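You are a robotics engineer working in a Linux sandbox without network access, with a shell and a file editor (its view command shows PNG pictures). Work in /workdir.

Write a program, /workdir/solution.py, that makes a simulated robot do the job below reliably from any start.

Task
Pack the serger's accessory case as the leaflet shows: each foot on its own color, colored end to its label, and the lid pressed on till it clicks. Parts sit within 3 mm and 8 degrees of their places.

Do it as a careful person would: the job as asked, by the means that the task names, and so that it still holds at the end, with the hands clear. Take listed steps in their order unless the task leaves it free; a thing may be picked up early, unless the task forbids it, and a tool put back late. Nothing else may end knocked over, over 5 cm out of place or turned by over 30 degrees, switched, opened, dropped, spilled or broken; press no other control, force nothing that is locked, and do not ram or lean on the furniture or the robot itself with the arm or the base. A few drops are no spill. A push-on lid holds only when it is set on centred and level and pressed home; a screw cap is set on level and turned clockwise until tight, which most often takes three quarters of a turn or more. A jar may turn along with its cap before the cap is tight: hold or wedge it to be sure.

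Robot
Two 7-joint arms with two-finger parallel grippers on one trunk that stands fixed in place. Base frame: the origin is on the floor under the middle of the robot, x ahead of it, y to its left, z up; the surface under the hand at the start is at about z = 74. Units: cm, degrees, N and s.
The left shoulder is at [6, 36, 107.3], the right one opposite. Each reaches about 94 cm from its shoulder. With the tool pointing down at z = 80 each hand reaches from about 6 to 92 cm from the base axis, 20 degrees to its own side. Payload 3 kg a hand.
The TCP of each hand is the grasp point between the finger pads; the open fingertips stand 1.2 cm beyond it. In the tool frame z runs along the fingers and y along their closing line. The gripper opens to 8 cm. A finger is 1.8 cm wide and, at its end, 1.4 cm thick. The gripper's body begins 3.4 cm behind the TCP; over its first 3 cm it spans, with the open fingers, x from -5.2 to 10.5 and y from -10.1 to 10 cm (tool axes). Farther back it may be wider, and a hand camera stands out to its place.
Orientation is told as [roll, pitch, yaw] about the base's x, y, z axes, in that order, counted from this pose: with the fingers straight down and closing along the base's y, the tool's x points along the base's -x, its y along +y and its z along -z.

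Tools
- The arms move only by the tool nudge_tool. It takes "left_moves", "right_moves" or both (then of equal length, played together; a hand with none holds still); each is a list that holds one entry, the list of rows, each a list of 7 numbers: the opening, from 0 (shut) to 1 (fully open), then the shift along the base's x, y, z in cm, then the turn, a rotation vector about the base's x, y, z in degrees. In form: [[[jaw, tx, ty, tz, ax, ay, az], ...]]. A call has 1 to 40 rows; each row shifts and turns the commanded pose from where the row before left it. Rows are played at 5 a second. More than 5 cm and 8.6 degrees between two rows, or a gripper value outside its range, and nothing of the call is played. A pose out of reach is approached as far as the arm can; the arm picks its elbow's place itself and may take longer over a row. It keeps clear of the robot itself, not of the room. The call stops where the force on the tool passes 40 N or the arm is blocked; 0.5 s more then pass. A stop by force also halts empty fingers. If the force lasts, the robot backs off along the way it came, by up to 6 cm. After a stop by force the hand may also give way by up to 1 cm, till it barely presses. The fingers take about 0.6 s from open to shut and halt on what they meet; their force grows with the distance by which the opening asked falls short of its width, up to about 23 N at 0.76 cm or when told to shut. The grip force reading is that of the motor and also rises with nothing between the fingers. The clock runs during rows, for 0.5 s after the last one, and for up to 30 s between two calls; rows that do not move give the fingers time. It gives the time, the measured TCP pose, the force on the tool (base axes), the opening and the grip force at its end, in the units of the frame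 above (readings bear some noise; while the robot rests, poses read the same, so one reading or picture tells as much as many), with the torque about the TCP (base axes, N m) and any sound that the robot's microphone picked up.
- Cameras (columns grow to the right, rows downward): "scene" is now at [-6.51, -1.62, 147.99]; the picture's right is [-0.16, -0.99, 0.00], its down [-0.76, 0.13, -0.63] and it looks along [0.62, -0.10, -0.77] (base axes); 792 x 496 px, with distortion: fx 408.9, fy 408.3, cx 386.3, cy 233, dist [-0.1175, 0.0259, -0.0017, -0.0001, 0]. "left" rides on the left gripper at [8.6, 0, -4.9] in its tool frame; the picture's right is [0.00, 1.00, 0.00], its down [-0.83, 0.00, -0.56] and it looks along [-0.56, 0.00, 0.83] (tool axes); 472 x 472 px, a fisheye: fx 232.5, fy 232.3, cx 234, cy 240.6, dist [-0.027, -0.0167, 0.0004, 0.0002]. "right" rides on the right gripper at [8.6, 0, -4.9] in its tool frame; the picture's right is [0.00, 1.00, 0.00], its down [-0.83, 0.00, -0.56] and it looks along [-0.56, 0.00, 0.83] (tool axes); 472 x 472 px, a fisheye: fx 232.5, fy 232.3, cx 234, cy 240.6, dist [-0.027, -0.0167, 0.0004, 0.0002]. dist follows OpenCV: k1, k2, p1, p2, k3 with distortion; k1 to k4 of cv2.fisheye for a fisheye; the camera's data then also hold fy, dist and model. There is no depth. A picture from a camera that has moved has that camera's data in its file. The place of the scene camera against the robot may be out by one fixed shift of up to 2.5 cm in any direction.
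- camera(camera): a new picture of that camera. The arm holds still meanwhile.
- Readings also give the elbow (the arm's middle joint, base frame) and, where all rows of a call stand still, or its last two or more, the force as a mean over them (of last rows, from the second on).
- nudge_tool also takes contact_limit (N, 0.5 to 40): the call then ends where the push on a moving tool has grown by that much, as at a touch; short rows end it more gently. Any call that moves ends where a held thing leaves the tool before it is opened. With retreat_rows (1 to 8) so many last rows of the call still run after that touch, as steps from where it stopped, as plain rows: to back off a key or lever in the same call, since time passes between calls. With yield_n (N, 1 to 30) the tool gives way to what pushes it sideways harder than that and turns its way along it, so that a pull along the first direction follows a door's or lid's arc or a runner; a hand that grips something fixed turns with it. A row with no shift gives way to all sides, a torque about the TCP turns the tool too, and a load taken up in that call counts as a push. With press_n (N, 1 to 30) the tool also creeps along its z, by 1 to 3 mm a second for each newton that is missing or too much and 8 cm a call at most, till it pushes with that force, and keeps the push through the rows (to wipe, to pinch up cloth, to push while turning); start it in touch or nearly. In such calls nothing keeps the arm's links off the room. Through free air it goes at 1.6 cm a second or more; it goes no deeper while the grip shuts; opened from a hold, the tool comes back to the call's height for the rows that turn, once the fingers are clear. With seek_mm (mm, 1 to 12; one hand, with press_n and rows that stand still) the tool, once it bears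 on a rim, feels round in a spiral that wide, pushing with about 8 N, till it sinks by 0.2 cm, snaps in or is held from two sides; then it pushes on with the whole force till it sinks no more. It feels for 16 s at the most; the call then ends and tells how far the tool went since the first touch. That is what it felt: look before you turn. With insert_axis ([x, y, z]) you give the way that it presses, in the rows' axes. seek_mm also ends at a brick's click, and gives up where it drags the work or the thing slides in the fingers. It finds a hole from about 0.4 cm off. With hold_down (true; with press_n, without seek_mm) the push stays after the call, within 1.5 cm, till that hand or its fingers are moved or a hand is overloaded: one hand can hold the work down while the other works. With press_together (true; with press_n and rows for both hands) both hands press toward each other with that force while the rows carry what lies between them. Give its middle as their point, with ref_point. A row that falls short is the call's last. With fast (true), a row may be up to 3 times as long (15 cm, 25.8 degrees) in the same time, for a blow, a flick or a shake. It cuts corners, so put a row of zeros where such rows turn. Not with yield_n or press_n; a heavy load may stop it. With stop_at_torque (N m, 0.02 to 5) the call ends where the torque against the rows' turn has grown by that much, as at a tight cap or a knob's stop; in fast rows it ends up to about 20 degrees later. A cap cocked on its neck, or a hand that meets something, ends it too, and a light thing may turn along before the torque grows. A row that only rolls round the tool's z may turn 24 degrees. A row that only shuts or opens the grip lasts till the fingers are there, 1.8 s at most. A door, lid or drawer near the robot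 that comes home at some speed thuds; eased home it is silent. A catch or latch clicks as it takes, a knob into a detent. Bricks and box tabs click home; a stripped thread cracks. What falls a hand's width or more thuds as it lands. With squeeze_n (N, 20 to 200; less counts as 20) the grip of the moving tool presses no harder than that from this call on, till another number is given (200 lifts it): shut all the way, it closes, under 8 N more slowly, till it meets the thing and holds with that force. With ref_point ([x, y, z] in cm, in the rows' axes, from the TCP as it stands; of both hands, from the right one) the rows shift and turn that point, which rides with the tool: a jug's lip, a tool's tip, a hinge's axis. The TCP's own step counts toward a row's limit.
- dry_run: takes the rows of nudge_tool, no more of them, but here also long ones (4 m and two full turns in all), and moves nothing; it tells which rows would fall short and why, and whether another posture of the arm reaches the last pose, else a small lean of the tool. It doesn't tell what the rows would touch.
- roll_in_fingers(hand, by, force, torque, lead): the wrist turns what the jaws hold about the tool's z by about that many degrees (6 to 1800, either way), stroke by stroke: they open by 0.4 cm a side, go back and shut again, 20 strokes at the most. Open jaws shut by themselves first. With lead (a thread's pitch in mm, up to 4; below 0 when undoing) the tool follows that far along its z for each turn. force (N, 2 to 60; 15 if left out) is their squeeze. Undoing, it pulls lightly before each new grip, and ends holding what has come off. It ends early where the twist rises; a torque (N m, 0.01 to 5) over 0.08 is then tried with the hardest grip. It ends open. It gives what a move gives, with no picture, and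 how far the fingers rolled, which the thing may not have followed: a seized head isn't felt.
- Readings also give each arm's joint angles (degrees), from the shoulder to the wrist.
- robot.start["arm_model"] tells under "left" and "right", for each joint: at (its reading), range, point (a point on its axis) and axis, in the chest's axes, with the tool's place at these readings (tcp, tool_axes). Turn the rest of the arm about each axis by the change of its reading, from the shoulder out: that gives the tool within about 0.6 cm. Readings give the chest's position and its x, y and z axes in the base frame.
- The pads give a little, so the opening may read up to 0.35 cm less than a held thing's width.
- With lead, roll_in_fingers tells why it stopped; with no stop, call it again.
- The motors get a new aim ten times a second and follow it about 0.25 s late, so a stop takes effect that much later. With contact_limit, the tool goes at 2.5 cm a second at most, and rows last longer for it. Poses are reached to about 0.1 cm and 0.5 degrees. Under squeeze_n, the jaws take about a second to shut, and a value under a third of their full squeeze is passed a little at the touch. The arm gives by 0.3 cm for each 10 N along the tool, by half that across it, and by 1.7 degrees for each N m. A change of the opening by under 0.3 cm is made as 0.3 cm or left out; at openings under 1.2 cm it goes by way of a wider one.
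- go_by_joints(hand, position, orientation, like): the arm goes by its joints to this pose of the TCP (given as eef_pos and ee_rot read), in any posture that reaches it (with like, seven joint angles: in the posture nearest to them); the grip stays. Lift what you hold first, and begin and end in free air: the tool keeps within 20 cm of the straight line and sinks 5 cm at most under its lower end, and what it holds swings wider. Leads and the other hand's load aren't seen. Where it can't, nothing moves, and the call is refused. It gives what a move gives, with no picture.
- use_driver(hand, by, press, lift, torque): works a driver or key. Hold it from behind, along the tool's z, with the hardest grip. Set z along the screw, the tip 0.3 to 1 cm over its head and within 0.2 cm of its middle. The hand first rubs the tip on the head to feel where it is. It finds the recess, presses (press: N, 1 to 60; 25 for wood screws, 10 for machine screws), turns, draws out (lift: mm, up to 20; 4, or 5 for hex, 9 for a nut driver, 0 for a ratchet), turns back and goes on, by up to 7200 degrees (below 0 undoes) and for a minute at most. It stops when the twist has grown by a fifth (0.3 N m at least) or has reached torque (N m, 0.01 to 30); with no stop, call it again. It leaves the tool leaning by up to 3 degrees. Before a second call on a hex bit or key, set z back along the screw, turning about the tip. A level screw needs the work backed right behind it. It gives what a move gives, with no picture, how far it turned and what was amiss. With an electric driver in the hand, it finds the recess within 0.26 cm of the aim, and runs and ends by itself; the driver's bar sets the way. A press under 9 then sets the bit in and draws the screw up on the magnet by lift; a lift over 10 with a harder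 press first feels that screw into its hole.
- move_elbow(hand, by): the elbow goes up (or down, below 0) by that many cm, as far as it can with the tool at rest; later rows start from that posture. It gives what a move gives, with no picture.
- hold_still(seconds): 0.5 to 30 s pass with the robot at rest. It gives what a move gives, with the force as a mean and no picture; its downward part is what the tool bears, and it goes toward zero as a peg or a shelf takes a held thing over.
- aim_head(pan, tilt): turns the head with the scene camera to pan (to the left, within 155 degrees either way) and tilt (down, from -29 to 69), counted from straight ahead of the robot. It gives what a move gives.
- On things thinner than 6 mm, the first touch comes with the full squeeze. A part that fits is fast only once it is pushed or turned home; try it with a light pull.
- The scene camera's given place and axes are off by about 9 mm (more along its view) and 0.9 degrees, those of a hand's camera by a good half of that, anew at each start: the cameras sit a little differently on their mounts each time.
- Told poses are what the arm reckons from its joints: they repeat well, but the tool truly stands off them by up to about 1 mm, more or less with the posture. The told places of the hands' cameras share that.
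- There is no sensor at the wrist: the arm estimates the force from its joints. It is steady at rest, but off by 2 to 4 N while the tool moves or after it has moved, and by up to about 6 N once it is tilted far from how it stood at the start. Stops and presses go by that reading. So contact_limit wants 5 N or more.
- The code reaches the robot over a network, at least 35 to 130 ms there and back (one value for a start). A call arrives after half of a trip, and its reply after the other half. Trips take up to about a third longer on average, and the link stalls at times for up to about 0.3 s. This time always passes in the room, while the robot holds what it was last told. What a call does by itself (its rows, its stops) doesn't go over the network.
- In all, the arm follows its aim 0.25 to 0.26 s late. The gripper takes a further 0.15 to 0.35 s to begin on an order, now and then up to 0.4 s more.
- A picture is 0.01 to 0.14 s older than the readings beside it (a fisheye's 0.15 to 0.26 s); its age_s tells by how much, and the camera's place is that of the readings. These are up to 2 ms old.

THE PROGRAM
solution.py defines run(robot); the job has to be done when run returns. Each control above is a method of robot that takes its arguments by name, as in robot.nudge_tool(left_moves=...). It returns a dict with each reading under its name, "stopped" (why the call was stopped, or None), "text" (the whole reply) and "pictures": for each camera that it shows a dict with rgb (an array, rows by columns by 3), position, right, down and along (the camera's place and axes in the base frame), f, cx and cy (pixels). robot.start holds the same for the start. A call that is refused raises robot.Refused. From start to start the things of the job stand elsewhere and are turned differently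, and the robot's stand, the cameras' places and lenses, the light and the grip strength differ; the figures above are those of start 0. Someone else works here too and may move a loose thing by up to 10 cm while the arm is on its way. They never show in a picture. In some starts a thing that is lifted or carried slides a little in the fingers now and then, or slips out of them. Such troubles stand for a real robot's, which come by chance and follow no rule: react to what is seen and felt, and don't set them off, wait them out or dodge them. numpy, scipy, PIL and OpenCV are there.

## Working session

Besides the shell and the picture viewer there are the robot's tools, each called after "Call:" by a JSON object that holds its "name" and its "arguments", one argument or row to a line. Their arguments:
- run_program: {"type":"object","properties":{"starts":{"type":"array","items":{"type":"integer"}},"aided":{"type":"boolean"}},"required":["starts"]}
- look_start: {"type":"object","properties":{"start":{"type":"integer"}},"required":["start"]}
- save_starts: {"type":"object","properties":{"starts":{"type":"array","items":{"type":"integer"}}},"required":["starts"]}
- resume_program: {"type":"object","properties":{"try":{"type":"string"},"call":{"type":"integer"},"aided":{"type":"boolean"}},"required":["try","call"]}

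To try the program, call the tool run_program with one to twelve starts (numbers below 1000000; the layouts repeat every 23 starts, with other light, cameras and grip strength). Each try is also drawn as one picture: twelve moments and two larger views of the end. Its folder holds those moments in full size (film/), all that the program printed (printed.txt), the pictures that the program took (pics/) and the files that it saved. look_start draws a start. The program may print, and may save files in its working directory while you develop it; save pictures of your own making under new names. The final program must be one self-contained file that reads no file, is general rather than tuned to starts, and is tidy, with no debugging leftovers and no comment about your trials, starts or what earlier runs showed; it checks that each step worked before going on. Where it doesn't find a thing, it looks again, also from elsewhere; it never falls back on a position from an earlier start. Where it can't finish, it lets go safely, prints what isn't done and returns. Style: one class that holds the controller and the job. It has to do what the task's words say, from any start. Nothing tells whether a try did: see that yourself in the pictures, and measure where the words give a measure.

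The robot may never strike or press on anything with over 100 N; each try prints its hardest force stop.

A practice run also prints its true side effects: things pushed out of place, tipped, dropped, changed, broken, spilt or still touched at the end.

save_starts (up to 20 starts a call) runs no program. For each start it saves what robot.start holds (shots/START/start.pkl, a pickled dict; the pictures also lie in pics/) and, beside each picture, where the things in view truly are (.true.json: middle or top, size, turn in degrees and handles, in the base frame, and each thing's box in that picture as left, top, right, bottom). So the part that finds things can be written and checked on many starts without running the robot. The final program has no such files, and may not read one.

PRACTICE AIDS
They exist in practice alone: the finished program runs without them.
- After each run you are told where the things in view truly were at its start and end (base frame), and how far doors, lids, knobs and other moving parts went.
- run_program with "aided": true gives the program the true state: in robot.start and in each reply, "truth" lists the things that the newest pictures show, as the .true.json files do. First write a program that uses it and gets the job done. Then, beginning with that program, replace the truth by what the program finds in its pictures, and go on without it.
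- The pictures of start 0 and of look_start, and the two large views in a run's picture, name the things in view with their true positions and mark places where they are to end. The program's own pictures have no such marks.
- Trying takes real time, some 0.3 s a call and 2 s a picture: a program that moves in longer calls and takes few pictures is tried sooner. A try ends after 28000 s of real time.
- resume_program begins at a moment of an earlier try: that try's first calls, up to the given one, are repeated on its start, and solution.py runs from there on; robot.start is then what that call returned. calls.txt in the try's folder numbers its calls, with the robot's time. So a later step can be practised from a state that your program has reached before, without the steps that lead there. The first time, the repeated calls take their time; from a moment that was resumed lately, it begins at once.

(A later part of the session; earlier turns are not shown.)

```bash
cd /workdir && ls && wc -l src/*.py dev/tail.py
```

```text
dev
pics
runs
shots
solution.py
src
start0
tmp
trace.txt
  172 src/a_geometry.py
   96 src/b_models.py
  391 src/c_vision.py
  335 src/d_planning.py
  552 src/e_packer.py
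  127 dev/tail.py
 1673 total
```

```bash
cd /workdir && cat src/a_geometry.py src/b_models.py
```

```text
"""Packs the serger's accessory case and presses its lid on.

Everything is found in the hand cameras' pictures. Lengths are in cm, angles in degrees, and a pose is a
4 x 4 matrix in the base frame.
"""
from contextlib import suppress
from functools import lru_cache
from itertools import islice, product
from types import SimpleNamespace as Record

import cv2
import numpy as np
from numpy.linalg import inv, norm
from scipy.spatial import ConvexHull
from scipy.spatial.transform import Rotation

# ---------------------------------------------------------------------------------------------- geometry

X, Y, Z = np.eye(3)


def unit(vector):
    return vector / (norm(vector, axis=-1, keepdims=True) + 1e-12)


def altered(record, **changes):
    return Record(**{**vars(record), **changes})


def pose_of(place=(0, 0, 0), turn=(0, 0, 0)):
    """Poses from places and rotation vectors; either may be a stack."""
    place, turn = np.broadcast_arrays(np.asarray(place, float), np.asarray(turn, float))
    pose = np.zeros(place.shape[:-1] + (4, 4))
    pose[..., :3, :3] = Rotation.from_rotvec(turn.copy(), degrees=True).as_matrix()
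    pose[..., :3, 3], pose[..., 3, 3] = place, 1
    return pose


def pose_from_axes(x, y, z, place):
    return np.vstack([np.column_stack([x, y, z, place]), [0, 0, 0, 1]])


def moved(pose, shift=(0, 0, 0), turn=(0, 0, 0)):
    """The pose, shifted and turned about its own origin, both in base axes."""
    return pose_of(pose[..., :3, 3] + shift, turn) @ pose_of(-pose[..., :3, 3]) @ pose


def change(old, new):
    """The shift and the turn that take one pose to another."""
    turn = Rotation.from_matrix(new[..., :3, :3] @ np.swapaxes(old[..., :3, :3], -1, -2))
    return new[..., :3, 3] - old[..., :3, 3], turn.as_rotvec(degrees=True)


def carry(pose, points):
    return np.asarray(points) @ np.swapaxes(pose[..., :3, :3], -1, -2) + (
        pose[:3, 3] if pose.ndim == 2 else pose[:, None, :3, 3])


def heading(vector):
    return np.degrees(np.arctan2(vector[..., 1], vector[..., 0]))


def angle(a, b):
    return np.degrees(np.arccos(np.clip((unit(a) * unit(b)).sum(-1), -1, 1)))


def turn_between(a, b):
    """The shortest turn that takes one direction to another."""
    return unit(np.cross(a, b)) * angle(a, b)[..., None]


def combinations(*choices):
    return np.array(list(product(*choices)), float).T


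def box(material, xs, ys, zs):
    """A solid: its material and two rings of corners. A single number is a half width."""
    xs, ys, zs = [(-span, span) if np.isscalar(span) else span for span in (xs, ys, zs)]
    ring = [(xs[0], ys[0]), (xs[1], ys[0]), (xs[1], ys[1]), (xs[0], ys[1])]
    return material, np.array([[(x, y, z) for x, y in ring] for z in zs], float)


def slab(material, *ends):
    """A solid between two level rectangles, each given as (xs, ys, z)."""
    return material, np.array([box(material, xs, ys, (z, z))[1][0] for xs, ys, z in ends])


def cone(material, axis, centre, span, radii, sides=12):
    turns = np.arange(sides) * 2 * np.pi / sides
    ring = np.outer(np.cos(turns), np.roll(axis, 1)) + np.outer(np.sin(turns), np.roll(axis, 2))
    return material, np.array([centre + axis * end + ring * radius for end, radius in zip(span, radii)])


def shape(*solids, spacing=0.2):
    """A model made of convex solids, with points spread along their edges and over their faces."""
    planes, edges, tangents, skin = [], [], [], []
    for index, (_, rings) in enumerate(solids):
        hull = ConvexHull(rings.reshape(-1, 3))
        planes.append(np.unique(hull.equations.round(5) + 0.0, axis=0))
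        for a, b in zip(np.vstack([*rings, rings[0]]), np.vstack([*np.roll(rings, 1, axis=1), rings[1]])):
            count = int(norm(b - a) / spacing + 0.7)
            edges += [a + (b - a) * (i + 0.5) / count for i in range(count)]
            tangents += [unit(b - a)] * count
        for (a, b, c), plane in zip(hull.points[hull.simplices], hull.equations):
            area = norm(np.cross(b - a, c - a)) / 2
            count = int(area / (1.6 * spacing) ** 2) + 1
            shares = (np.outer(np.arange(count), (0.7549, 0.5698)) + 1 / 3) % 1
            shares = np.where(shares.sum(1, keepdims=True) > 1, 1 - shares, shares)
            skin += [(*point, *plane[:3] * area / count, index) for point in a + shares @ [b - a, c - a]]
    single = np.unique(np.round(np.array(edges) / 0.05 + 0.013), axis=0, return_index=True)[1]
    counts = [len(faces) for faces in planes]
    corners, skin = np.vstack([rings.reshape(-1, 3) for _, rings in solids]), np.array(skin)
    model = Record(solids=solids, planes=np.vstack(planes), first=np.cumsum([0] + counts[:-1]),
                   owner=np.repeat(range(len(solids)), counts), materials=np.array([m for m, _ in solids]),
                   edges=np.array(edges)[single], tangents=np.array(tangents)[single], corners=corners,
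                   low=corners.min(0), high=corners.max(0), exposure={})
    outside = clearance(model, np.eye(4), skin[:, :3] + 0.005 * unit(skin[:, 3:6])) > 0
    skin = skin[outside]
    model.skin, model.facets, model.paint = skin[:, :3], skin[:, 3:6], model.materials[skin[:, 6].astype(int)]
    return model


def middle_of(model, pose):
    return carry(pose, (model.low + model.high) / 2)


def cast(model, pose, eyes, rays):
    """For each ray from its eye: how far it goes to the model (inf if it misses), and the face it meets."""
    normals = model.planes[:, :3] @ pose[:3, :3].T
    slope = normals @ rays.T + 1e-12
    reach = -(normals @ np.atleast_2d(eyes - pose[:3, 3]).T + model.planes[:, 3:]) / slope
    entering = np.where(slope < 0, reach, -np.inf)
    enter = np.maximum.reduceat(entering, model.first)
    leave = np.minimum.reduceat(np.where(slope > 0, reach, np.inf), model.first)
    enter[(enter > leave) | (enter < 0)] = np.inf
    return enter.min(0), np.where(model.owner[:, None] == enter.argmin(0), entering, -np.inf).argmax(0)


def clearance(model, pose, points):
    """How far points lie outside the model, face by face (below 0 inside it)."""
    heights = carry(inv(pose), points) @ model.planes[:, :3].T + model.planes[:, 3]
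    return np.maximum.reduceat(heights, model.first, axis=-1).min(-1)


def exposed(model, direction):
    """Which of the model's face points can be seen from a direction in its own axes."""
    if direction not in model.exposure:
        way = unit(np.array(direction, float))
        model.exposure[direction] = cast(model, np.eye(4), model.skin + 200 * way, -way[None])[0] > 199.8
    return model.exposure[direction]


def ground_under(supports, points):
    """The height of the table, or of the highest support, under each point."""
    heights = np.full(points.shape[:-1], TABLE_TOP)
    for model, pose in supports:
        over = (abs(carry(inv(pose), points)[..., :2]) < model.high[:2]).all(-1)
        heights[over] = np.maximum(heights[over], pose[2, 3] + model.high[2])
    return heights


def is_low(pose):
    """Whether a thing lies on the table or the mat, rather than on the case or in the air."""
    return pose[2, 3] < TABLE_TOP + 1.5


def settled(model, poses, supports):
    """The poses, raised or lowered till the model touches what is under it."""
    points = carry(poses, model.edges[::3])
    gaps = (points[..., 2] - ground_under(supports, points)).min(-1)
    return moved(poses, np.multiply.outer(max(model.low[2], 0) - gaps, Z))

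# ------------------------------------------------------------------------------------------------ models

TABLE_TOP = 74.0
MAT = shape(box('mat', 15, 38, (0, 0.9)), spacing=1.0)
FOOT_COLOURS = ['red', 'blue', 'yellow', 'green', 'purple', 'orange']
FOOT_PLACES = dict(zip(FOOT_COLOURS, np.linspace(-9.5, 9.5, 6)))
RECESSES = [((-10.6, -5.9), (0.55, 3.15)), ((-5.9, -3.7), (1.16, 2.54)), ((-1.19, 4.81), (0.95, 2.75)),
            ((7.48, 9.58), (0.8, 2.9)), ((-10.6, -3.6), (4.65, 6.05)), ((-3.6, -0.8), (4.35, 6.35)),
            ((2.53, 8.13), (4.65, 6.05)), ((8.13, 9.53), (4.05, 6.65))]
CASE = shape(box('wood', 12.35, 7.77, (0, 1.2)), box('wood', 11.8, 7.2, (1.2, 1.99)),
             *[box('felt', xs, ys, (1.99, 2)) for xs, ys in RECESSES],
             *[box(colour, (x - 1, x + 1), (-5.27, -0.67), (1.99, 2)) for colour, x in FOOT_PLACES.items()],
             *[box('white', (x - 1.71, x + 1.71), (-6.78, -5.56), (1.99, 2)) for x in FOOT_PLACES.values()], spacing=0.4)


def foot(colour, top, trim):
    """A presser foot along x: a steel sole, the coloured block at -x and two walls that end in steel."""
    solids = [box('steel', 2.18, 0.87, (0.05, 0.22)), box(colour, (-2.09, -0.35), 0.87, (0.22, top))]
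    for side in (-1, 1):
        solids += [box(colour, (-0.35, 0.85), (0.61 * side, 0.89 * side), (0.22, 1.04)),
                   box('steel', (0.85, 2.07), (0.57 * side, 0.83 * side), (0.22, 1.19))]
    trims = {'wheel': [cone('steel', Z, X * -1.27, (top, top + 0.32), (0.48, 0.48))],
             'roller': [box('steel', (-1.45, -1.0), 0.65, (top, top + 0.16))],
             'wires': [box('steel', (-1.87, -0.47), ys, (top, top + 0.07)) for ys in ((-0.33, -0.23), (0.23, 0.33))]}
    model = shape(*solids, *trims[trim])
    model.paint = np.where(model.skin[:, 2] < 0.06, 'sole', model.paint)
    return model


def part(name, model, mark, seat, turn=0, **special):
    """A part with the material that marks it and its pose in the case. Its grips are places along it, best first; its
    rests are the rolls at which it can lie, each with the doubt about it; its spins are turns that leave it alike.
    Where a part on its side looks much the same, the jaws' reading tells the two apart. Pressed into its seat, it may
    stand proud by a little."""
    usual = Record(name=name, model=model, outline=model, mark=mark, seat=pose_of(seat, Z * turn), depth=0.5, proud=0.2,
                   hover=3.2, grips=(0, 0.3, -0.3), grip_height=0.75, tilt=12, spins=(0,), least_worth=1.2,
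                   rests=[(0, 0), (90, 0.3), (-90, 0.3), (180, 1)], upright_widths=(0, 8))
    return altered(usual, **special)


THIMBLE = shape(*[cone('brass', Z, 0, span, radii) for span, radii in [
    ((0, 0.3), (0.98, 0.86)), ((0.3, 1.77), (0.86, 0.75)), ((1.77, 2.08), (0.75, 0.53)), ((2.08, 2.2), (0.53, 0.15))]])
NEEDLE_CASE = shape(box('pink', 2.85, 0.76, (0.08, 1.45)))
OIL = shape(box('cream', (-3.28, 1.08), 1.15, (0.08, 1.65)), box('print', (-2.57, 0.44), 0.8, (1.65, 1.7)),
            cone('red', X, Z * 0.85, (1.08, 1.98), (0.56, 0.56)), cone('red', X, Z * 0.85, (1.98, 3.35), (0.33, 0.17)))
INSERTER = shape(box('black', (-3.4, 2.22), 0.6, (0, 1.22)), box('black', (2.22, 3.38), 1.17, (0, 1.38)),
                 *[box('dot', (2.66, 2.94), ys, (1.38, 1.4)) for ys in ((-0.54, -0.26), (0.26, 0.54))])
BRUSH = shape(box('white', (-4.8, 2.25), 0.59, (0, 1.21)), box('steel', (2.25, 3.14), 0.72, (0, 1.25)),
              box('black', (3.14, 4.76), 0.84, (0.03, 1.16)))

# In the leaflet's order.
PARTS = [part(name + ' foot', foot(colour, top, trim), colour, (FOOT_PLACES[colour], -2.97, 1.5), 90)
         for name, colour, top, trim in [('piping', 'yellow', 1.34, 'wires'), ('elastic', 'blue', 1.22, 'roller'),
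                                         ('blind hem', 'red', 1.18, 'wheel'), ('cording', 'orange', 1.47, 'wires'),
                                         ('ruffle', 'purple', 1.38, 'roller'), ('beading', 'green', 1.3, 'wheel')]] + [
    part('thimble', THIMBLE, 'brass', (8.53, 1.85, 1.5), 90, grips=(0,), spins=range(0, 360, 30), rests=[(0, 0), (96, -0.25)],
         upright_widths=(0, 1.71)),
    part('needle case', NEEDLE_CASE, 'pink', (1.81, 1.85, 1.5), grips=(0, 0.4, -0.4, 1.7, -1.7), spins=(0, 180),
         rests=[(0, 0), (90, 9)], upright_widths=(1.47, 8)),
    part('oil bottle', OIL, 'cream', (-7.15, 1.85, 1.5), grips=(-0.45, -1.2, -2.2)),
    part('needle inserter', INSERTER, 'black', (6.03, 5.35, 1.5), grips=(0.3, -0.3, 0.8, -1.2, -2.3), least_worth=2.5,
         rests=[(0, 0), (90, 0.3), (-90, 0.3), (180, 0.3)]),
    part('looper brush', BRUSH, 'white', (-5.7, 5.35, 1.5), grips=(0.9, 0.3, -1, -2.4, -3.5, 3.6), proud=0.12,
         least_worth=2.5, rests=[(0, 0), (90, 0.3)])]

FINGER = shape(box('black', 0.9, (0, 1.4), (-0.5, 1.22)), slab('steel', (1.1, (2.0, 3.3), -2.2), (0.9, (0.3, 1.4), -0.5)),
               box('steel', 1.1, (1.6, 3.3), (-3.4, -2.2)), spacing=0.4)
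HAND = shape(box('hand', 2.4, 10.1, (-10.5, -3.4)), box('hand', (-5.2, -2.4), 2, (-7.8, -3.8)),
             box('hand', (7.5, 11), 1.5, (-7.8, -4.3)), box('hand', (2.4, 7.5), 1.5, (-9, -7)),
             cone('hand', Z, 0, (-26, -10.5), (4.5, 4.5)), cone('hand', Z, 0, (-16, -12), (10, 10)), spacing=1.3)
KNOB = box('knob', 2.72, 0.75, (3.6, 5.57))
LID = part('lid', shape(box('clear', 12.15, 7.55, (0, 3.6)), KNOB, spacing=0.5), 'knob', (0, 0, 1.2), outline=shape(KNOB),
           depth=0.8, proud=0.32, hover=4.2, grips=(0,), grip_height=4.3, tilt=3, spins=(0, 180), least_worth=15,
           rests=[(0, 0)])
THINGS = {thing.name: thing for thing in [*PARTS, LID]}
CASE_BLOCK = shape(box('wood', 12.35, 7.77, (0, 2)), spacing=1.0)
LEAFLET = shape(slab('white', ((0, 19.3), 21, 0), ((9.5, 9.8), 21, 26.5)), spacing=1.0)
LEAFLET_FOOT = shape(slab('white', ((0, 0.1), 21, 0), ((1.1, 1.2), 21, 3)), box('bare', (-2.5, 0), 24, (-0.01, 0)),
                     box('bare', (0, 5), (-25, -22), (-0.01, 0)), box('bare', (0, 5), (22, 25), (-0.01, 0)), spacing=0.6)
# Round the mat: the corners of the work area, which begins at the table's edge, what lies beyond it on either side,
# and every place where the leaflet might stand.
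WORK_AREA = np.array([(-41.5, -46), (30, 60)])
SURROUNDS = shape(box('bare', 60, (62, 70), (0, 80)), box('bare', 60, (-70, -44), (0, 8)), spacing=10)
LEAFLET_ROW = shape(slab('white', ((17, 37), 45, 0), ((26.5, 27.5), 45, 26.5)), spacing=10)


@lru_cache(maxsize=2)
def case_with(names):
    """The case with these parts in their seats."""
    parts = [(material, carry(THINGS[name].seat, rings)) for name in names for material, rings in THINGS[name].model.solids]
    return shape(*CASE.solids, *parts, spacing=0.4)


def fingers(tool, opening):
    return [(FINGER, tool @ pose_of(turn=Z * turn) @ pose_of(Y * opening / 2)) for turn in (0, 180)]
```

```bash
cd /workdir && cat src/c_vision.py
```

```text
# ------------------------------------------------------------------------------------------------ vision

MOUNT = pose_from_axes(Y, unit(np.array([-0.827, 0, -0.562])), unit(np.array([-0.562, 0, 0.827])), (8.6, 0, -4.88))


# Colours as log(red / green), log(blue / green) and log(brightness): their means, spreads and correlations.
SHADES = {'table': ((0.14, -0.22, 4.7), (0.025, 0.035, 0.35), (-0.6, -0.4, 0.3)),
          'mat': ((-0.30, -0.04, 4.1), (0.04, 0.025, 0.35), (0.4, -0.2, 0.2)),
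          'wood': ((0.21, -0.35, 4.7), (0.04, 0.08, 0.41), (-0.7, -0.1, 0.4)),
          'veiled mat': ((-0.19, 0.01, 4.4), (0.035, 0.025, 0.3), (0.4, -0.2, -0.1)),
          'veiled wood': ((0.05, -0.08, 4.6), (0.04, 0.045, 0.3), (-0.7, 0, 0)),
          'felt': ((0.09, -0.04, 4.1), (0.04, 0.065, 0.3), (-0.8, 0.2, -0.3)),
          'white': ((0.0, 0.01, 4.9), (0.022, 0.028, 0.35), (-0.6, -0.3, 0.4)),
          'steel': ((0.0, 0.03, 4.6), (0.045, 0.053, 0.5), (-0.5, -0.4, 0.6)),
          'black': ((-0.01, -0.01, 3.3), (0.1, 0.09, 0.52), (-0.2, 0.1, 0.5)),
          'sheen': ((-0.01, 0.05, 4.1), (0.04, 0.04, 0.3), (-0.5, -0.4, 0.6)),
          'cream': ((0.07, -0.39, 4.4), (0.05, 0.087, 0.47), (-0.4, -0.1, 0.6)),
          'brass': ((0.27, -1.08, 4.4), (0.11, 0.27, 0.43), (-0.5, 0.2, 0.4)),
          'pink': ((0.49, 0.24, 4.8), (0.057, 0.032, 0.47), (0.3, -0.3, 0.3)),
          'red': ((1.08, -0.09, 4.4), (0.27, 0.14, 0.45), (-0.2, -0.3, 0.4)),
          'orange': ((0.66, -0.78, 4.5), (0.12, 0.33, 0.46), (-0.8, -0.4, 0.4)),
          'yellow': ((0.27, -1.16, 4.6), (0.062, 0.44, 0.42), (-0.8, -0.6, 0.3)),
          'green': ((-0.70, -0.65, 3.9), (0.24, 0.17, 0.5), (0.6, 0.3, 0.5)),
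          'blue': ((-0.31, 0.59, 4.3), (0.16, 0.13, 0.5), (-0.85, -0.2, 0.2)),
          'purple': ((0.36, 0.69, 4.2), (0.11, 0.17, 0.52), (0.8, -0.4, -0.2))}
# Materials that can show in more shades than their own.
LOOKS = {'knob': ('wood', 'table'), 'clear': ('veiled mat', 'veiled wood'), 'print': ('white', 'felt', 'black'),
         'black': ('black', 'sheen'), 'sole': ('steel', 'white')}
ON_GROUND = (0.5, 0.5, 0.02, 0.1, 0.1, 4)
USUAL_TINT = np.array([0.07, -0.12])


def likelihood(colours, shade):
    mean, spread, (a, b, c) = SHADES[shade]
    whitening = np.float32(inv(np.linalg.cholesky(np.outer(spread, spread) * [[1, a, b], [a, 1, c], [b, c, 1]])))
    distances = cv2.transform(cv2.transform(colours - np.float32(mean), whitening) ** 2, np.ones((1, 3)))
    return (1 + distances / 6) ** -4.5 * np.linalg.det(whitening)


def commonness(shade):
    return 1 if shade in ('table', 'mat', 'wood') else 0.08


def view_of(picture, mount, tint):
    """A hand camera's picture, with the tool's pose at that moment and the calibrated camera pose."""
    axes = Rotation.from_matrix(np.column_stack([picture['right'], picture['down'], picture['along']])).as_matrix()
    tool = pose_from_axes(*axes.T, picture['position']) @ inv(MOUNT)
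    rgb = np.asarray(picture['rgb'], np.float32)
    logs = np.log(cv2.GaussianBlur(rgb, (0, 0), 0.8) / np.exp(np.float32([tint[0], 0, tint[1]])) + 1.5)
    centre = np.array([picture['cx'], picture['cy']])
    rows, columns = np.indices(rgb.shape[:2])
    colour = np.dstack([logs[..., ::2] - logs[..., 1:2], logs.max(-1)])
    return Record(light=cv2.GaussianBlur((rgb / 255) ** 2.2, (0, 0), 0.6), colour=colour,
                  all_shades=1 + sum(likelihood(colour, shade) * commonness(shade) for shade in SHADES),
                  usable=((np.hypot(columns - centre[0], rows - centre[1]) < 222) & (rows < 375)).astype(np.uint8),
                  tool=tool, camera=tool @ mount, focus=np.array([picture['f'], picture['fy']]), centre=centre,
                  lens=np.r_[np.asarray(picture['dist'])[::-1], 1])


def project(view, points, camera=None):
    local = carry(inv(view.camera if camera is None else camera), points)
    off_axis = np.hypot(local[..., 0], local[..., 1]) + 1e-9
    bend = np.minimum(np.arctan2(off_axis, local[..., 2]), 1.4)
    return local[..., :2] * (bend * np.polyval(view.lens, bend * bend) / off_axis)[..., None] * view.focus + view.centre


def rays_of(view, pixels):
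    flat = (pixels - view.centre) / view.focus
    bend = radius = norm(flat, axis=-1, keepdims=True) + 1e-9
    for _ in range(5):
        bend = radius / np.polyval(view.lens, bend * bend)
    return np.concatenate([flat * np.sin(bend) / radius, np.cos(bend)], -1) @ view.camera[:3, :3].T


def sample(image, pixels):
    """The image's values at an array of pixel places."""
    rows = np.asarray(pixels, np.float32).reshape(-1, pixels.shape[-2], 2)
    values = cv2.remap(image, rows, None, cv2.INTER_LINEAR)
    return values.reshape(pixels.shape[:-1] + image.shape[2:])


def silhouette(view, bodies):
    """The pixels that show convex bodies, each given by its corners, with a rim round them."""
    covered = np.zeros_like(view.usable)
    for corners in bodies:
        points = (corners[:, None] + corners).reshape(-1, 3) / 2
        points = points[carry(inv(view.camera), points)[:, 2] > 0]
        if len(points):
            cv2.fillConvexPoly(covered, cv2.convexHull(project(view, points).round().astype(np.int32)), 1)
    return cv2.dilate(covered, np.ones((7, 7), np.uint8))


def screened(view, things):
    """The view without the pixels that show these models at these poses."""
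    bodies = [carry(pose, rings.reshape(-1, 3)) for model, pose in things for _, rings in model.solids]
    return altered(view, usable=view.usable & ~silhouette(view, bodies))


def without_floor(view, mat):
    """The view without what lies beyond the table's near edge."""
    rays = rays_of(view, np.dstack(np.indices(view.usable.shape)[::-1]))
    inward = np.cross(carry(mat, X * WORK_AREA[0, 0]) - view.camera[:3, 3], mat[:3, 1])
    return altered(view, usable=view.usable & (rays @ inward > 0))


def against_case(view, case):
    """The view, told where the case's own colours are, so that they do not pass for parts."""
    all_shades = view.all_shades.copy()
    for name in set(CASE.materials) - {'wood'}:
        where = silhouette(view, [carry(case, rings[1]) for material, rings in CASE.solids if material == name]) > 0
        if where.any():
            all_shades[where] += likelihood(view.colour[where][None], name)[0]
    return altered(view, all_shades=all_shades)


def evidence(view, material):
    """Per pixel, from -1 to 1: whether it shows this material rather than another. Blur eats into the rims of things,
    so these are widened. Steel mirrors what is round it and the lid is faint, so they count less; bright dots are
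    small but telling, and count more."""
    if material == 'dot':
        contrast = cv2.morphologyEx(view.colour[..., 2], cv2.MORPH_TOPHAT, np.ones((9, 9)))
        verdict = np.clip(cv2.dilate(contrast, np.ones((4, 4))) / 0.25 - 2, -1, 1)
    else:
        looks = {shade: likelihood(view.colour, shade) for shade in LOOKS.get(material, [material])}
        own, other = sum(looks.values()), view.all_shades - sum(looks[shade] * commonness(shade) for shade in looks)
        verdict = (own - other) / (own + other)
    verdict = cv2.dilate(verdict, cv2.getStructuringElement(cv2.MORPH_CROSS, (3, 3)))
    gain, bias = {'steel': (0.4, 0.1), 'sole': (0.7, 0), 'clear': (0.05, 0), 'dot': (5, 0)}.get(material, (1, 0))
    return (gain * verdict + bias) * view.usable


def support(model, poses, view, maps):
    """For a stack of poses: the area (square cm) by which the picture speaks for each, and the area in sight."""
    eyes = carry(inv(poses), view.camera[None, :3, 3])
    sight = (eyes - model.skin).astype(np.float32)
    distances = norm(sight, axis=-1)
    areas = np.maximum((sight * model.facets).sum(-1), 0) * (distances.mean() / distances) ** 2 / distances
    ways, which = np.unique(np.round(unit(eyes[:, 0]) * 3), axis=0, return_inverse=True)
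    areas *= np.array([exposed(model, tuple(way)) for way in ways])[which.ravel()]
    pixels = project(view, carry(poses, model.skin))
    total = sum((sample(maps[name], pixels[:, model.paint == name]) * areas[:, model.paint == name]).sum(1)
                for name in maps)
    return total, (sample(view.usable, pixels) * areas).sum(1)


def evidence_maps(model, view):
    return {name: evidence(view, name) for name in set(model.paint)}


def climb(worth, spread, rounds=7, count=160):
    """The step of the highest worth, by drawing ever closer around the best draws."""
    random, step, spread = np.random.default_rng(0), np.zeros(len(spread)), np.array(spread, float)
    for _ in range(rounds):
        draws = np.vstack([step, step + random.normal(size=(count, len(step))) * spread])
        best = draws[np.argsort(-worth(draws))[:count // 8]]
        step, spread = best.mean(0), 0.7 * best.std(0) + 0.3 * spread
    return step


def patches(view, material, height):
    """Middles of the patches of a material, taken to lie at this height, with their areas; largest first."""
    mask = cv2.morphologyEx((evidence(view, material) > 0.2).astype(np.uint8), cv2.MORPH_OPEN, np.ones((4, 4)))
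    _, _, stats, middles = cv2.connectedComponentsWithStats(mask)
    rays, eye = rays_of(view, middles[1:]), view.camera[:3, 3]
    depths = (height - eye[2]) / np.minimum(rays[:, 2], -1e-3)
    areas = stats[1:, 4] * (depths / view.focus[0]) ** 2
    return [(eye + rays[i] * depths[i], areas[i]) for i in np.argsort(-areas) if rays[i, 2] < -0.4]


def search(thing, place, views, supports):
    """The pose that best explains a patch of the thing's mark near a place, and what speaks for that pose."""
    model, maps = thing.model, [evidence_maps(thing.model, view) for view in views]

    def worth(poses):
        return np.mean([support(model, poses, view, known)[0] for view, known in zip(views, maps)], 0)

    def varied(start, steps):
        poses = moved(start, np.c_[steps[:, :2], 0 * steps[:, 0]], steps[:, 2:])
        return settled(model, moved(poses, start[:3, :3] @ mark - poses[:, :3, :3] @ mark), supports)

    mark, slack, results = model.skin[model.paint == thing.mark].mean(0), 0.3 + 0.08 * model.high[0], []
    for roll, doubt in thing.rests:
        starts = pose_of(turn=np.outer(np.arange(0, 360, 15), Z)) @ pose_of(turn=X * roll)
        starts = settled(model, moved(starts, place - starts[:, :3, :3] @ mark), supports)
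        sight = place - views[0].camera[:3, 3]
        starts = settled(model, moved(starts, np.outer(carry(starts, mark[None])[:, 0, 2] - place[2], sight / sight[2])),
                         supports)
        first = worth(starts)
        rival = np.argmax(np.where(starts[:, :3, 0] @ starts[first.argmax(), :3, 0] < 0.5, first, -np.inf))
        for start in starts[[first.argmax(), rival]]:
            def tilt_worth(steps):
                return worth(varied(start, steps)) - 0.015 * norm(steps[:, 2:4], axis=1)
            step = climb(tilt_worth, (slack, slack, thing.tilt, thing.tilt, 12))[None]
            results.append((tilt_worth(step)[0] - doubt, varied(start, step)[0]))
    return max(results, key=lambda result: result[0])


def find_mat(views, near):
    maps = [evidence_maps(MAT, view) for view in views]

    def placed(steps):
        return pose_of(np.r_[near[:2], TABLE_TOP] + steps * (1, 1, 0), steps * Z)

    step = climb(lambda steps: sum(support(MAT, placed(steps), view, known)[0] for view, known in zip(views, maps)),
                 (8, 8, 5), rounds=9, count=64)
    return fit(MAT, placed(step), views, ON_GROUND, reaches=(8, 5, 3, 2))


def find_leaflet(views, mat):
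    """The leaflet's pose, from the white foot of its front page with bare table round it; None if there is none."""
    maps = [{'white': white, 'bare': -white} for white in (evidence(view, 'white') for view in views)]

    def placed(steps):
        return mat @ pose_of(X * (MAT.high[0] + 5) + steps * (1, 1, 0), steps * Z)

    def counted(steps):
        return sum(np.array(support(LEAFLET_FOOT, placed(steps), view, known)) for view, known in zip(views, maps))

    step = climb(lambda steps: counted(steps)[0], (3, 12, 4), rounds=10)
    total, area = counted(step[None])[:, 0]
    return fit(LEAFLET, placed(step), views, ON_GROUND, reaches=(5, 3, 2)) if total > 0.5 * area else None


def find_edges(model, pose, view, reach):
    """Model points on visible edges, each with the edge's normal in the picture and where it was found."""
    eye, points = view.camera[:3, 3], carry(pose, model.edges)
    pixels = project(view, points)
    normals = unit(project(view, carry(pose, model.edges + 0.01 * model.tangents)) - pixels)[:, ::-1] * (1, -1)
    (depth_a, face_a), (depth_b, face_b) = [cast(model, pose, eye, rays_of(view, pixels + side * normals))
                                            for side in (-0.6, 0.6)]
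    depth_a, depth_b = np.minimum(depth_a, 1e3), np.minimum(depth_b, 1e3)
    outline = abs(depth_a - depth_b) > 0.6
    seam = model.materials[model.owner[face_a]] != model.materials[model.owner[face_b]]
    crease = (model.planes[face_a, :3] * model.planes[face_b, :3]).sum(1) < 0.7
    on_surface = abs(np.minimum(depth_a, depth_b) - norm(points - eye, axis=1)) < 0.25
    keep = np.flatnonzero(on_surface & (outline | seam | crease) & (sample(view.usable, pixels) > 0))
    steps = np.arange(-reach - 1.5, reach + 1.6, 0.5)
    lines = pixels[keep, None] + normals[keep, None] * steps[:, None]
    if not len(keep):
        return Record(points=points[:0], normals=normals[:0], found=pixels[:0], weights=np.zeros(0))
    profile = sample(view.light, lines)
    slope = norm(profile[:, 2:] - profile[:, :-2], axis=-1)
    before, middle, after = slope[:, :-2], slope[:, 1:-1], slope[:, 2:]
    peaks = np.where((middle >= before) & (middle > after), middle, 0)
    best = (peaks * np.exp(-(steps[2:-2] / reach) ** 2)).argmax(1)
    before, peak, after = [values[np.arange(len(keep)), best] for values in (before, peaks, after)]
    offset = steps[2:-2][best] + 0.25 * np.clip((after - before) / (2 * peak - before - after + 1e-9), -1, 1)
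    return Record(points=model.edges[keep], normals=normals[keep], found=pixels[keep] + normals[keep] * offset[:, None],
                  weights=np.minimum(2 * peak / (profile.mean((1, 2)) + 0.01), 1) * np.where((outline | seam)[keep], 1, 0.6))


def edge_gaps(edges, pose, view, camera=None):
    return ((project(view, carry(pose, edges.points), camera) - edges.found) * edges.normals).sum(1)


def descend(gaps_of, weights, step, spread, reach):
    """Gauss-Newton steps on edge gaps, heedless of mistaken edges and held near zero by the spread."""
    for _ in range(3):
        gaps = gaps_of(step)
        slopes = np.array([gaps_of(step + nudge) - gaps for nudge in np.eye(len(step)) * 1e-3]) / 1e-3
        weighted = slopes * weights ** 2 / (1 + (gaps * 4 / reach) ** 2)
        step = step - np.linalg.solve(weighted @ slopes.T + np.diag(spread ** -2.0), weighted @ gaps + step / spread ** 2)
    return step


def fit(model, pose, views, spread, anchor=None, reaches=(5, 4, 3, 2, 2)):
    """Fits a pose to edges. It is held near the anchor by a spread for each of the anchor's own six axes."""
    anchor = pose if anchor is None else anchor

    def gaps_of(step):
        trial = anchor @ pose_of(step[:3], step[3:])
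        return np.concatenate([edge_gaps(edges, trial, view) for edges, view in zip(found, views)])

    for reach in reaches:
        found = [find_edges(model, pose, view, reach) for view in views]
        step = descend(gaps_of, np.concatenate([edges.weights for edges in found]),
                       np.r_[change(np.eye(4), inv(anchor) @ pose)], np.array(spread, float), reach)
        pose = anchor @ pose_of(step[:3], step[3:])
    return pose


def calibrate(views, mount, case, reaches=(16, 12, 9, 9, 6, 6, 4, 3, 2, 2)):
    """Fits the camera's place on the hand and the case's place on the mat to several views of the case."""
    def varied(step):
        return mount @ pose_of(step[:3], step[3:6]), moved(case, (*step[6:8], 0), Z * step[8])

    def gaps_of(step):
        new_mount, new_case = varied(step)
        return np.concatenate([edge_gaps(edges, new_case, view, view.tool @ new_mount)
                               for edges, view in zip(found, views)])

    for reach in reaches:
        found = [find_edges(CASE, case, view, reach) for view in views]
        weights = np.concatenate([edges.weights for edges in found])
        mount, case = varied(descend(gaps_of, weights, np.zeros(9), np.ones(9), reach))
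        for view in views:
            view.camera = view.tool @ mount
    return mount, case


def sharpness(model, pose, view):
    """From 0 to 1: the share of the model's visible edges that the picture shows just where they should be."""
    edges = find_edges(model, pose, view, 3)
    return np.minimum(2.5 * edges.weights, 1) @ np.exp(-(edge_gaps(edges, pose, view) / 0.9) ** 2) / (len(edges.weights) + 3)


def tint_of(views, case):
    """The colour cast that is left in these views of the case's wood."""
    points, hues = carry(case, CASE.skin[(CASE.paint == 'wood') & (CASE.skin[:, 2] > 1.9)]), []
    for view in views:
        pixels = project(view, points)
        hues.append(sample(view.colour, pixels)[sample(view.usable, pixels) > 0, :2])
    return np.median(np.vstack(hues), 0) - (0.22, -0.33)


def find_case(model, views):
    """The case's rough pose, from the colours of its pockets and borne out by its edges, or None."""
    results = [(*search(Record(model=model, mark=colour, rests=[(0, 0)], tilt=0), place, [view],
                        [(MAT, pose_of((*place[:2], TABLE_TOP)))]), view)
               for view in views for colour in ('purple', 'blue', 'red')
               for place, area in patches(view, colour, TABLE_TOP + 2.9)[:3]
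               if 1 < area < 20 and 30 < place[0] < 100 and abs(place[1]) < 40]
    for _, pose, view in sorted(results, key=lambda result: -result[0])[:3]:
        if sharpness(model, fit(model, pose, [view], (1, 1, 1, 2, 2, 3), reaches=(9, 6, 4, 3, 2)), view) > 0.42:
            return pose
    return None


def nearest_views(views, place, count):
    """The views that show a place best."""
    def flaw(view):
        pixel = project(view, place[None])
        return norm(view.camera[:3, 3] - place) + norm(pixel - view.centre) / 20 + 100 * (sample(view.usable, pixel)[0] == 0)
    return sorted(views, key=flaw)[:count]


def lies_level(model, pose, supports):
    """Whether the middle of the model is borne by the highest ground under it."""
    corners = carry(pose, model.corners)
    return ground_under(supports, (corners + middle_of(model, pose)) / 2).min() == ground_under(supports, corners).max()


def locate(thing, place, views, supports):
    """The thing's pose near a place and how much speaks for it. If it lies level, the first view's edges refine it."""
    worth, pose = search(thing, place, views, supports)
    upward = abs(pose[2, :3]).argmax()
    middle = middle_of(thing.model, pose)
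    turn = turn_between(pose[:3, upward] * np.sign(pose[2, upward]), Z)
    flat = settled(thing.model, (pose_of(middle, turn) @ pose_of(-middle) @ pose)[None], supports)[0]
    if lies_level(thing.model, flat, supports):
        vertical = np.arange(3) == upward
        pose = fit(thing.outline, flat, views[:1], np.r_[np.where(vertical, 0.02, 0.4), np.where(vertical, 5, 0.1)])
    return Record(pose=pose, worth=worth)


def fit_at_seat(thing, seat, views):
    """Fits a part to the edges at its seat, starting from each way in which it may lie in it or be caught on its rim.
    Tells the best pose, whether the pictures show the part distinctly there, and whether that pose is the seated one."""
    model, above_rim = thing.model, thing.model.edges[:, 2] > thing.depth + 0.05
    crown, tip = altered(model, edges=model.edges[above_rim], tangents=model.tangents[above_rim]), 14 / model.high[0]
    ways = [((0.35, 0, 0.25), -tip * Y), ((0.45, 0, 0.5), 0 * Y), ((0, 0.3, 0.3), 20 * X), ((0, 0.45, 0.5), 42 * X)]
    starts = [pose_of(np.multiply(shift, (side, side, 1)), side * turn) for shift, turn in ways for side in (1, -1)]
    poses = [fit(crown, seat @ start, views, (0.2, 0.2, 0.15, 5, 3, 3), reaches=(4, 3, 2, 2)) for start in [np.eye(4), *starts]]
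    scores = np.array([np.mean([sharpness(crown, pose, view) for view in views]) for pose in poses])
    home = norm(carry(np.array(poses), crown.edges) - carry(seat, crown.edges), axis=-1).max(1) < 0.43
    best = np.argmax(scores + 0.01 * home)
    return Record(pose=poses[best], distinct=scores[best] > 0.42, seated=scores[best] > 0.42 and home[best])


def in_work_area(points, mat, margin=0.0):
    local = carry(inv(mat), points)[..., :2]
    return ((local > WORK_AREA[0] + margin) & (local < WORK_AREA[1] - margin)).all(-1)


def spot(thing, views, mat, supports):
    """The likeliest sighting of a thing anywhere in these views, or None."""
    places, marked = [], thing.model.paint == thing.mark
    height = TABLE_TOP + 0.5 + max(thing.model.skin[marked, 2].mean(), 0.7)
    size = np.maximum(np.c_[thing.model.facets, -thing.model.facets][marked], 0).sum(0).max()
    seen = [(place, area) for view in views for place, area in patches(view, thing.mark, height)
            if 0.1 < area / size < 4 and in_work_area(place, mat)]

    def promise(patch):
        """The best patches are of the right size, and other views have such a patch there too."""
        return sum(np.exp(-np.log(area / size) ** 2 - (norm(place - patch[0]) / 1.5) ** 2) for place, area in seen)

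    for place, _ in sorted(seen, key=promise, reverse=True):
        if all(norm(place - other) > 3 for other in places):
            places.append(place)
    return max((locate(thing, place, nearest_views(views, place, 2), supports) for place in places[:6]),
               key=lambda sighting: sighting.worth, default=None)
```

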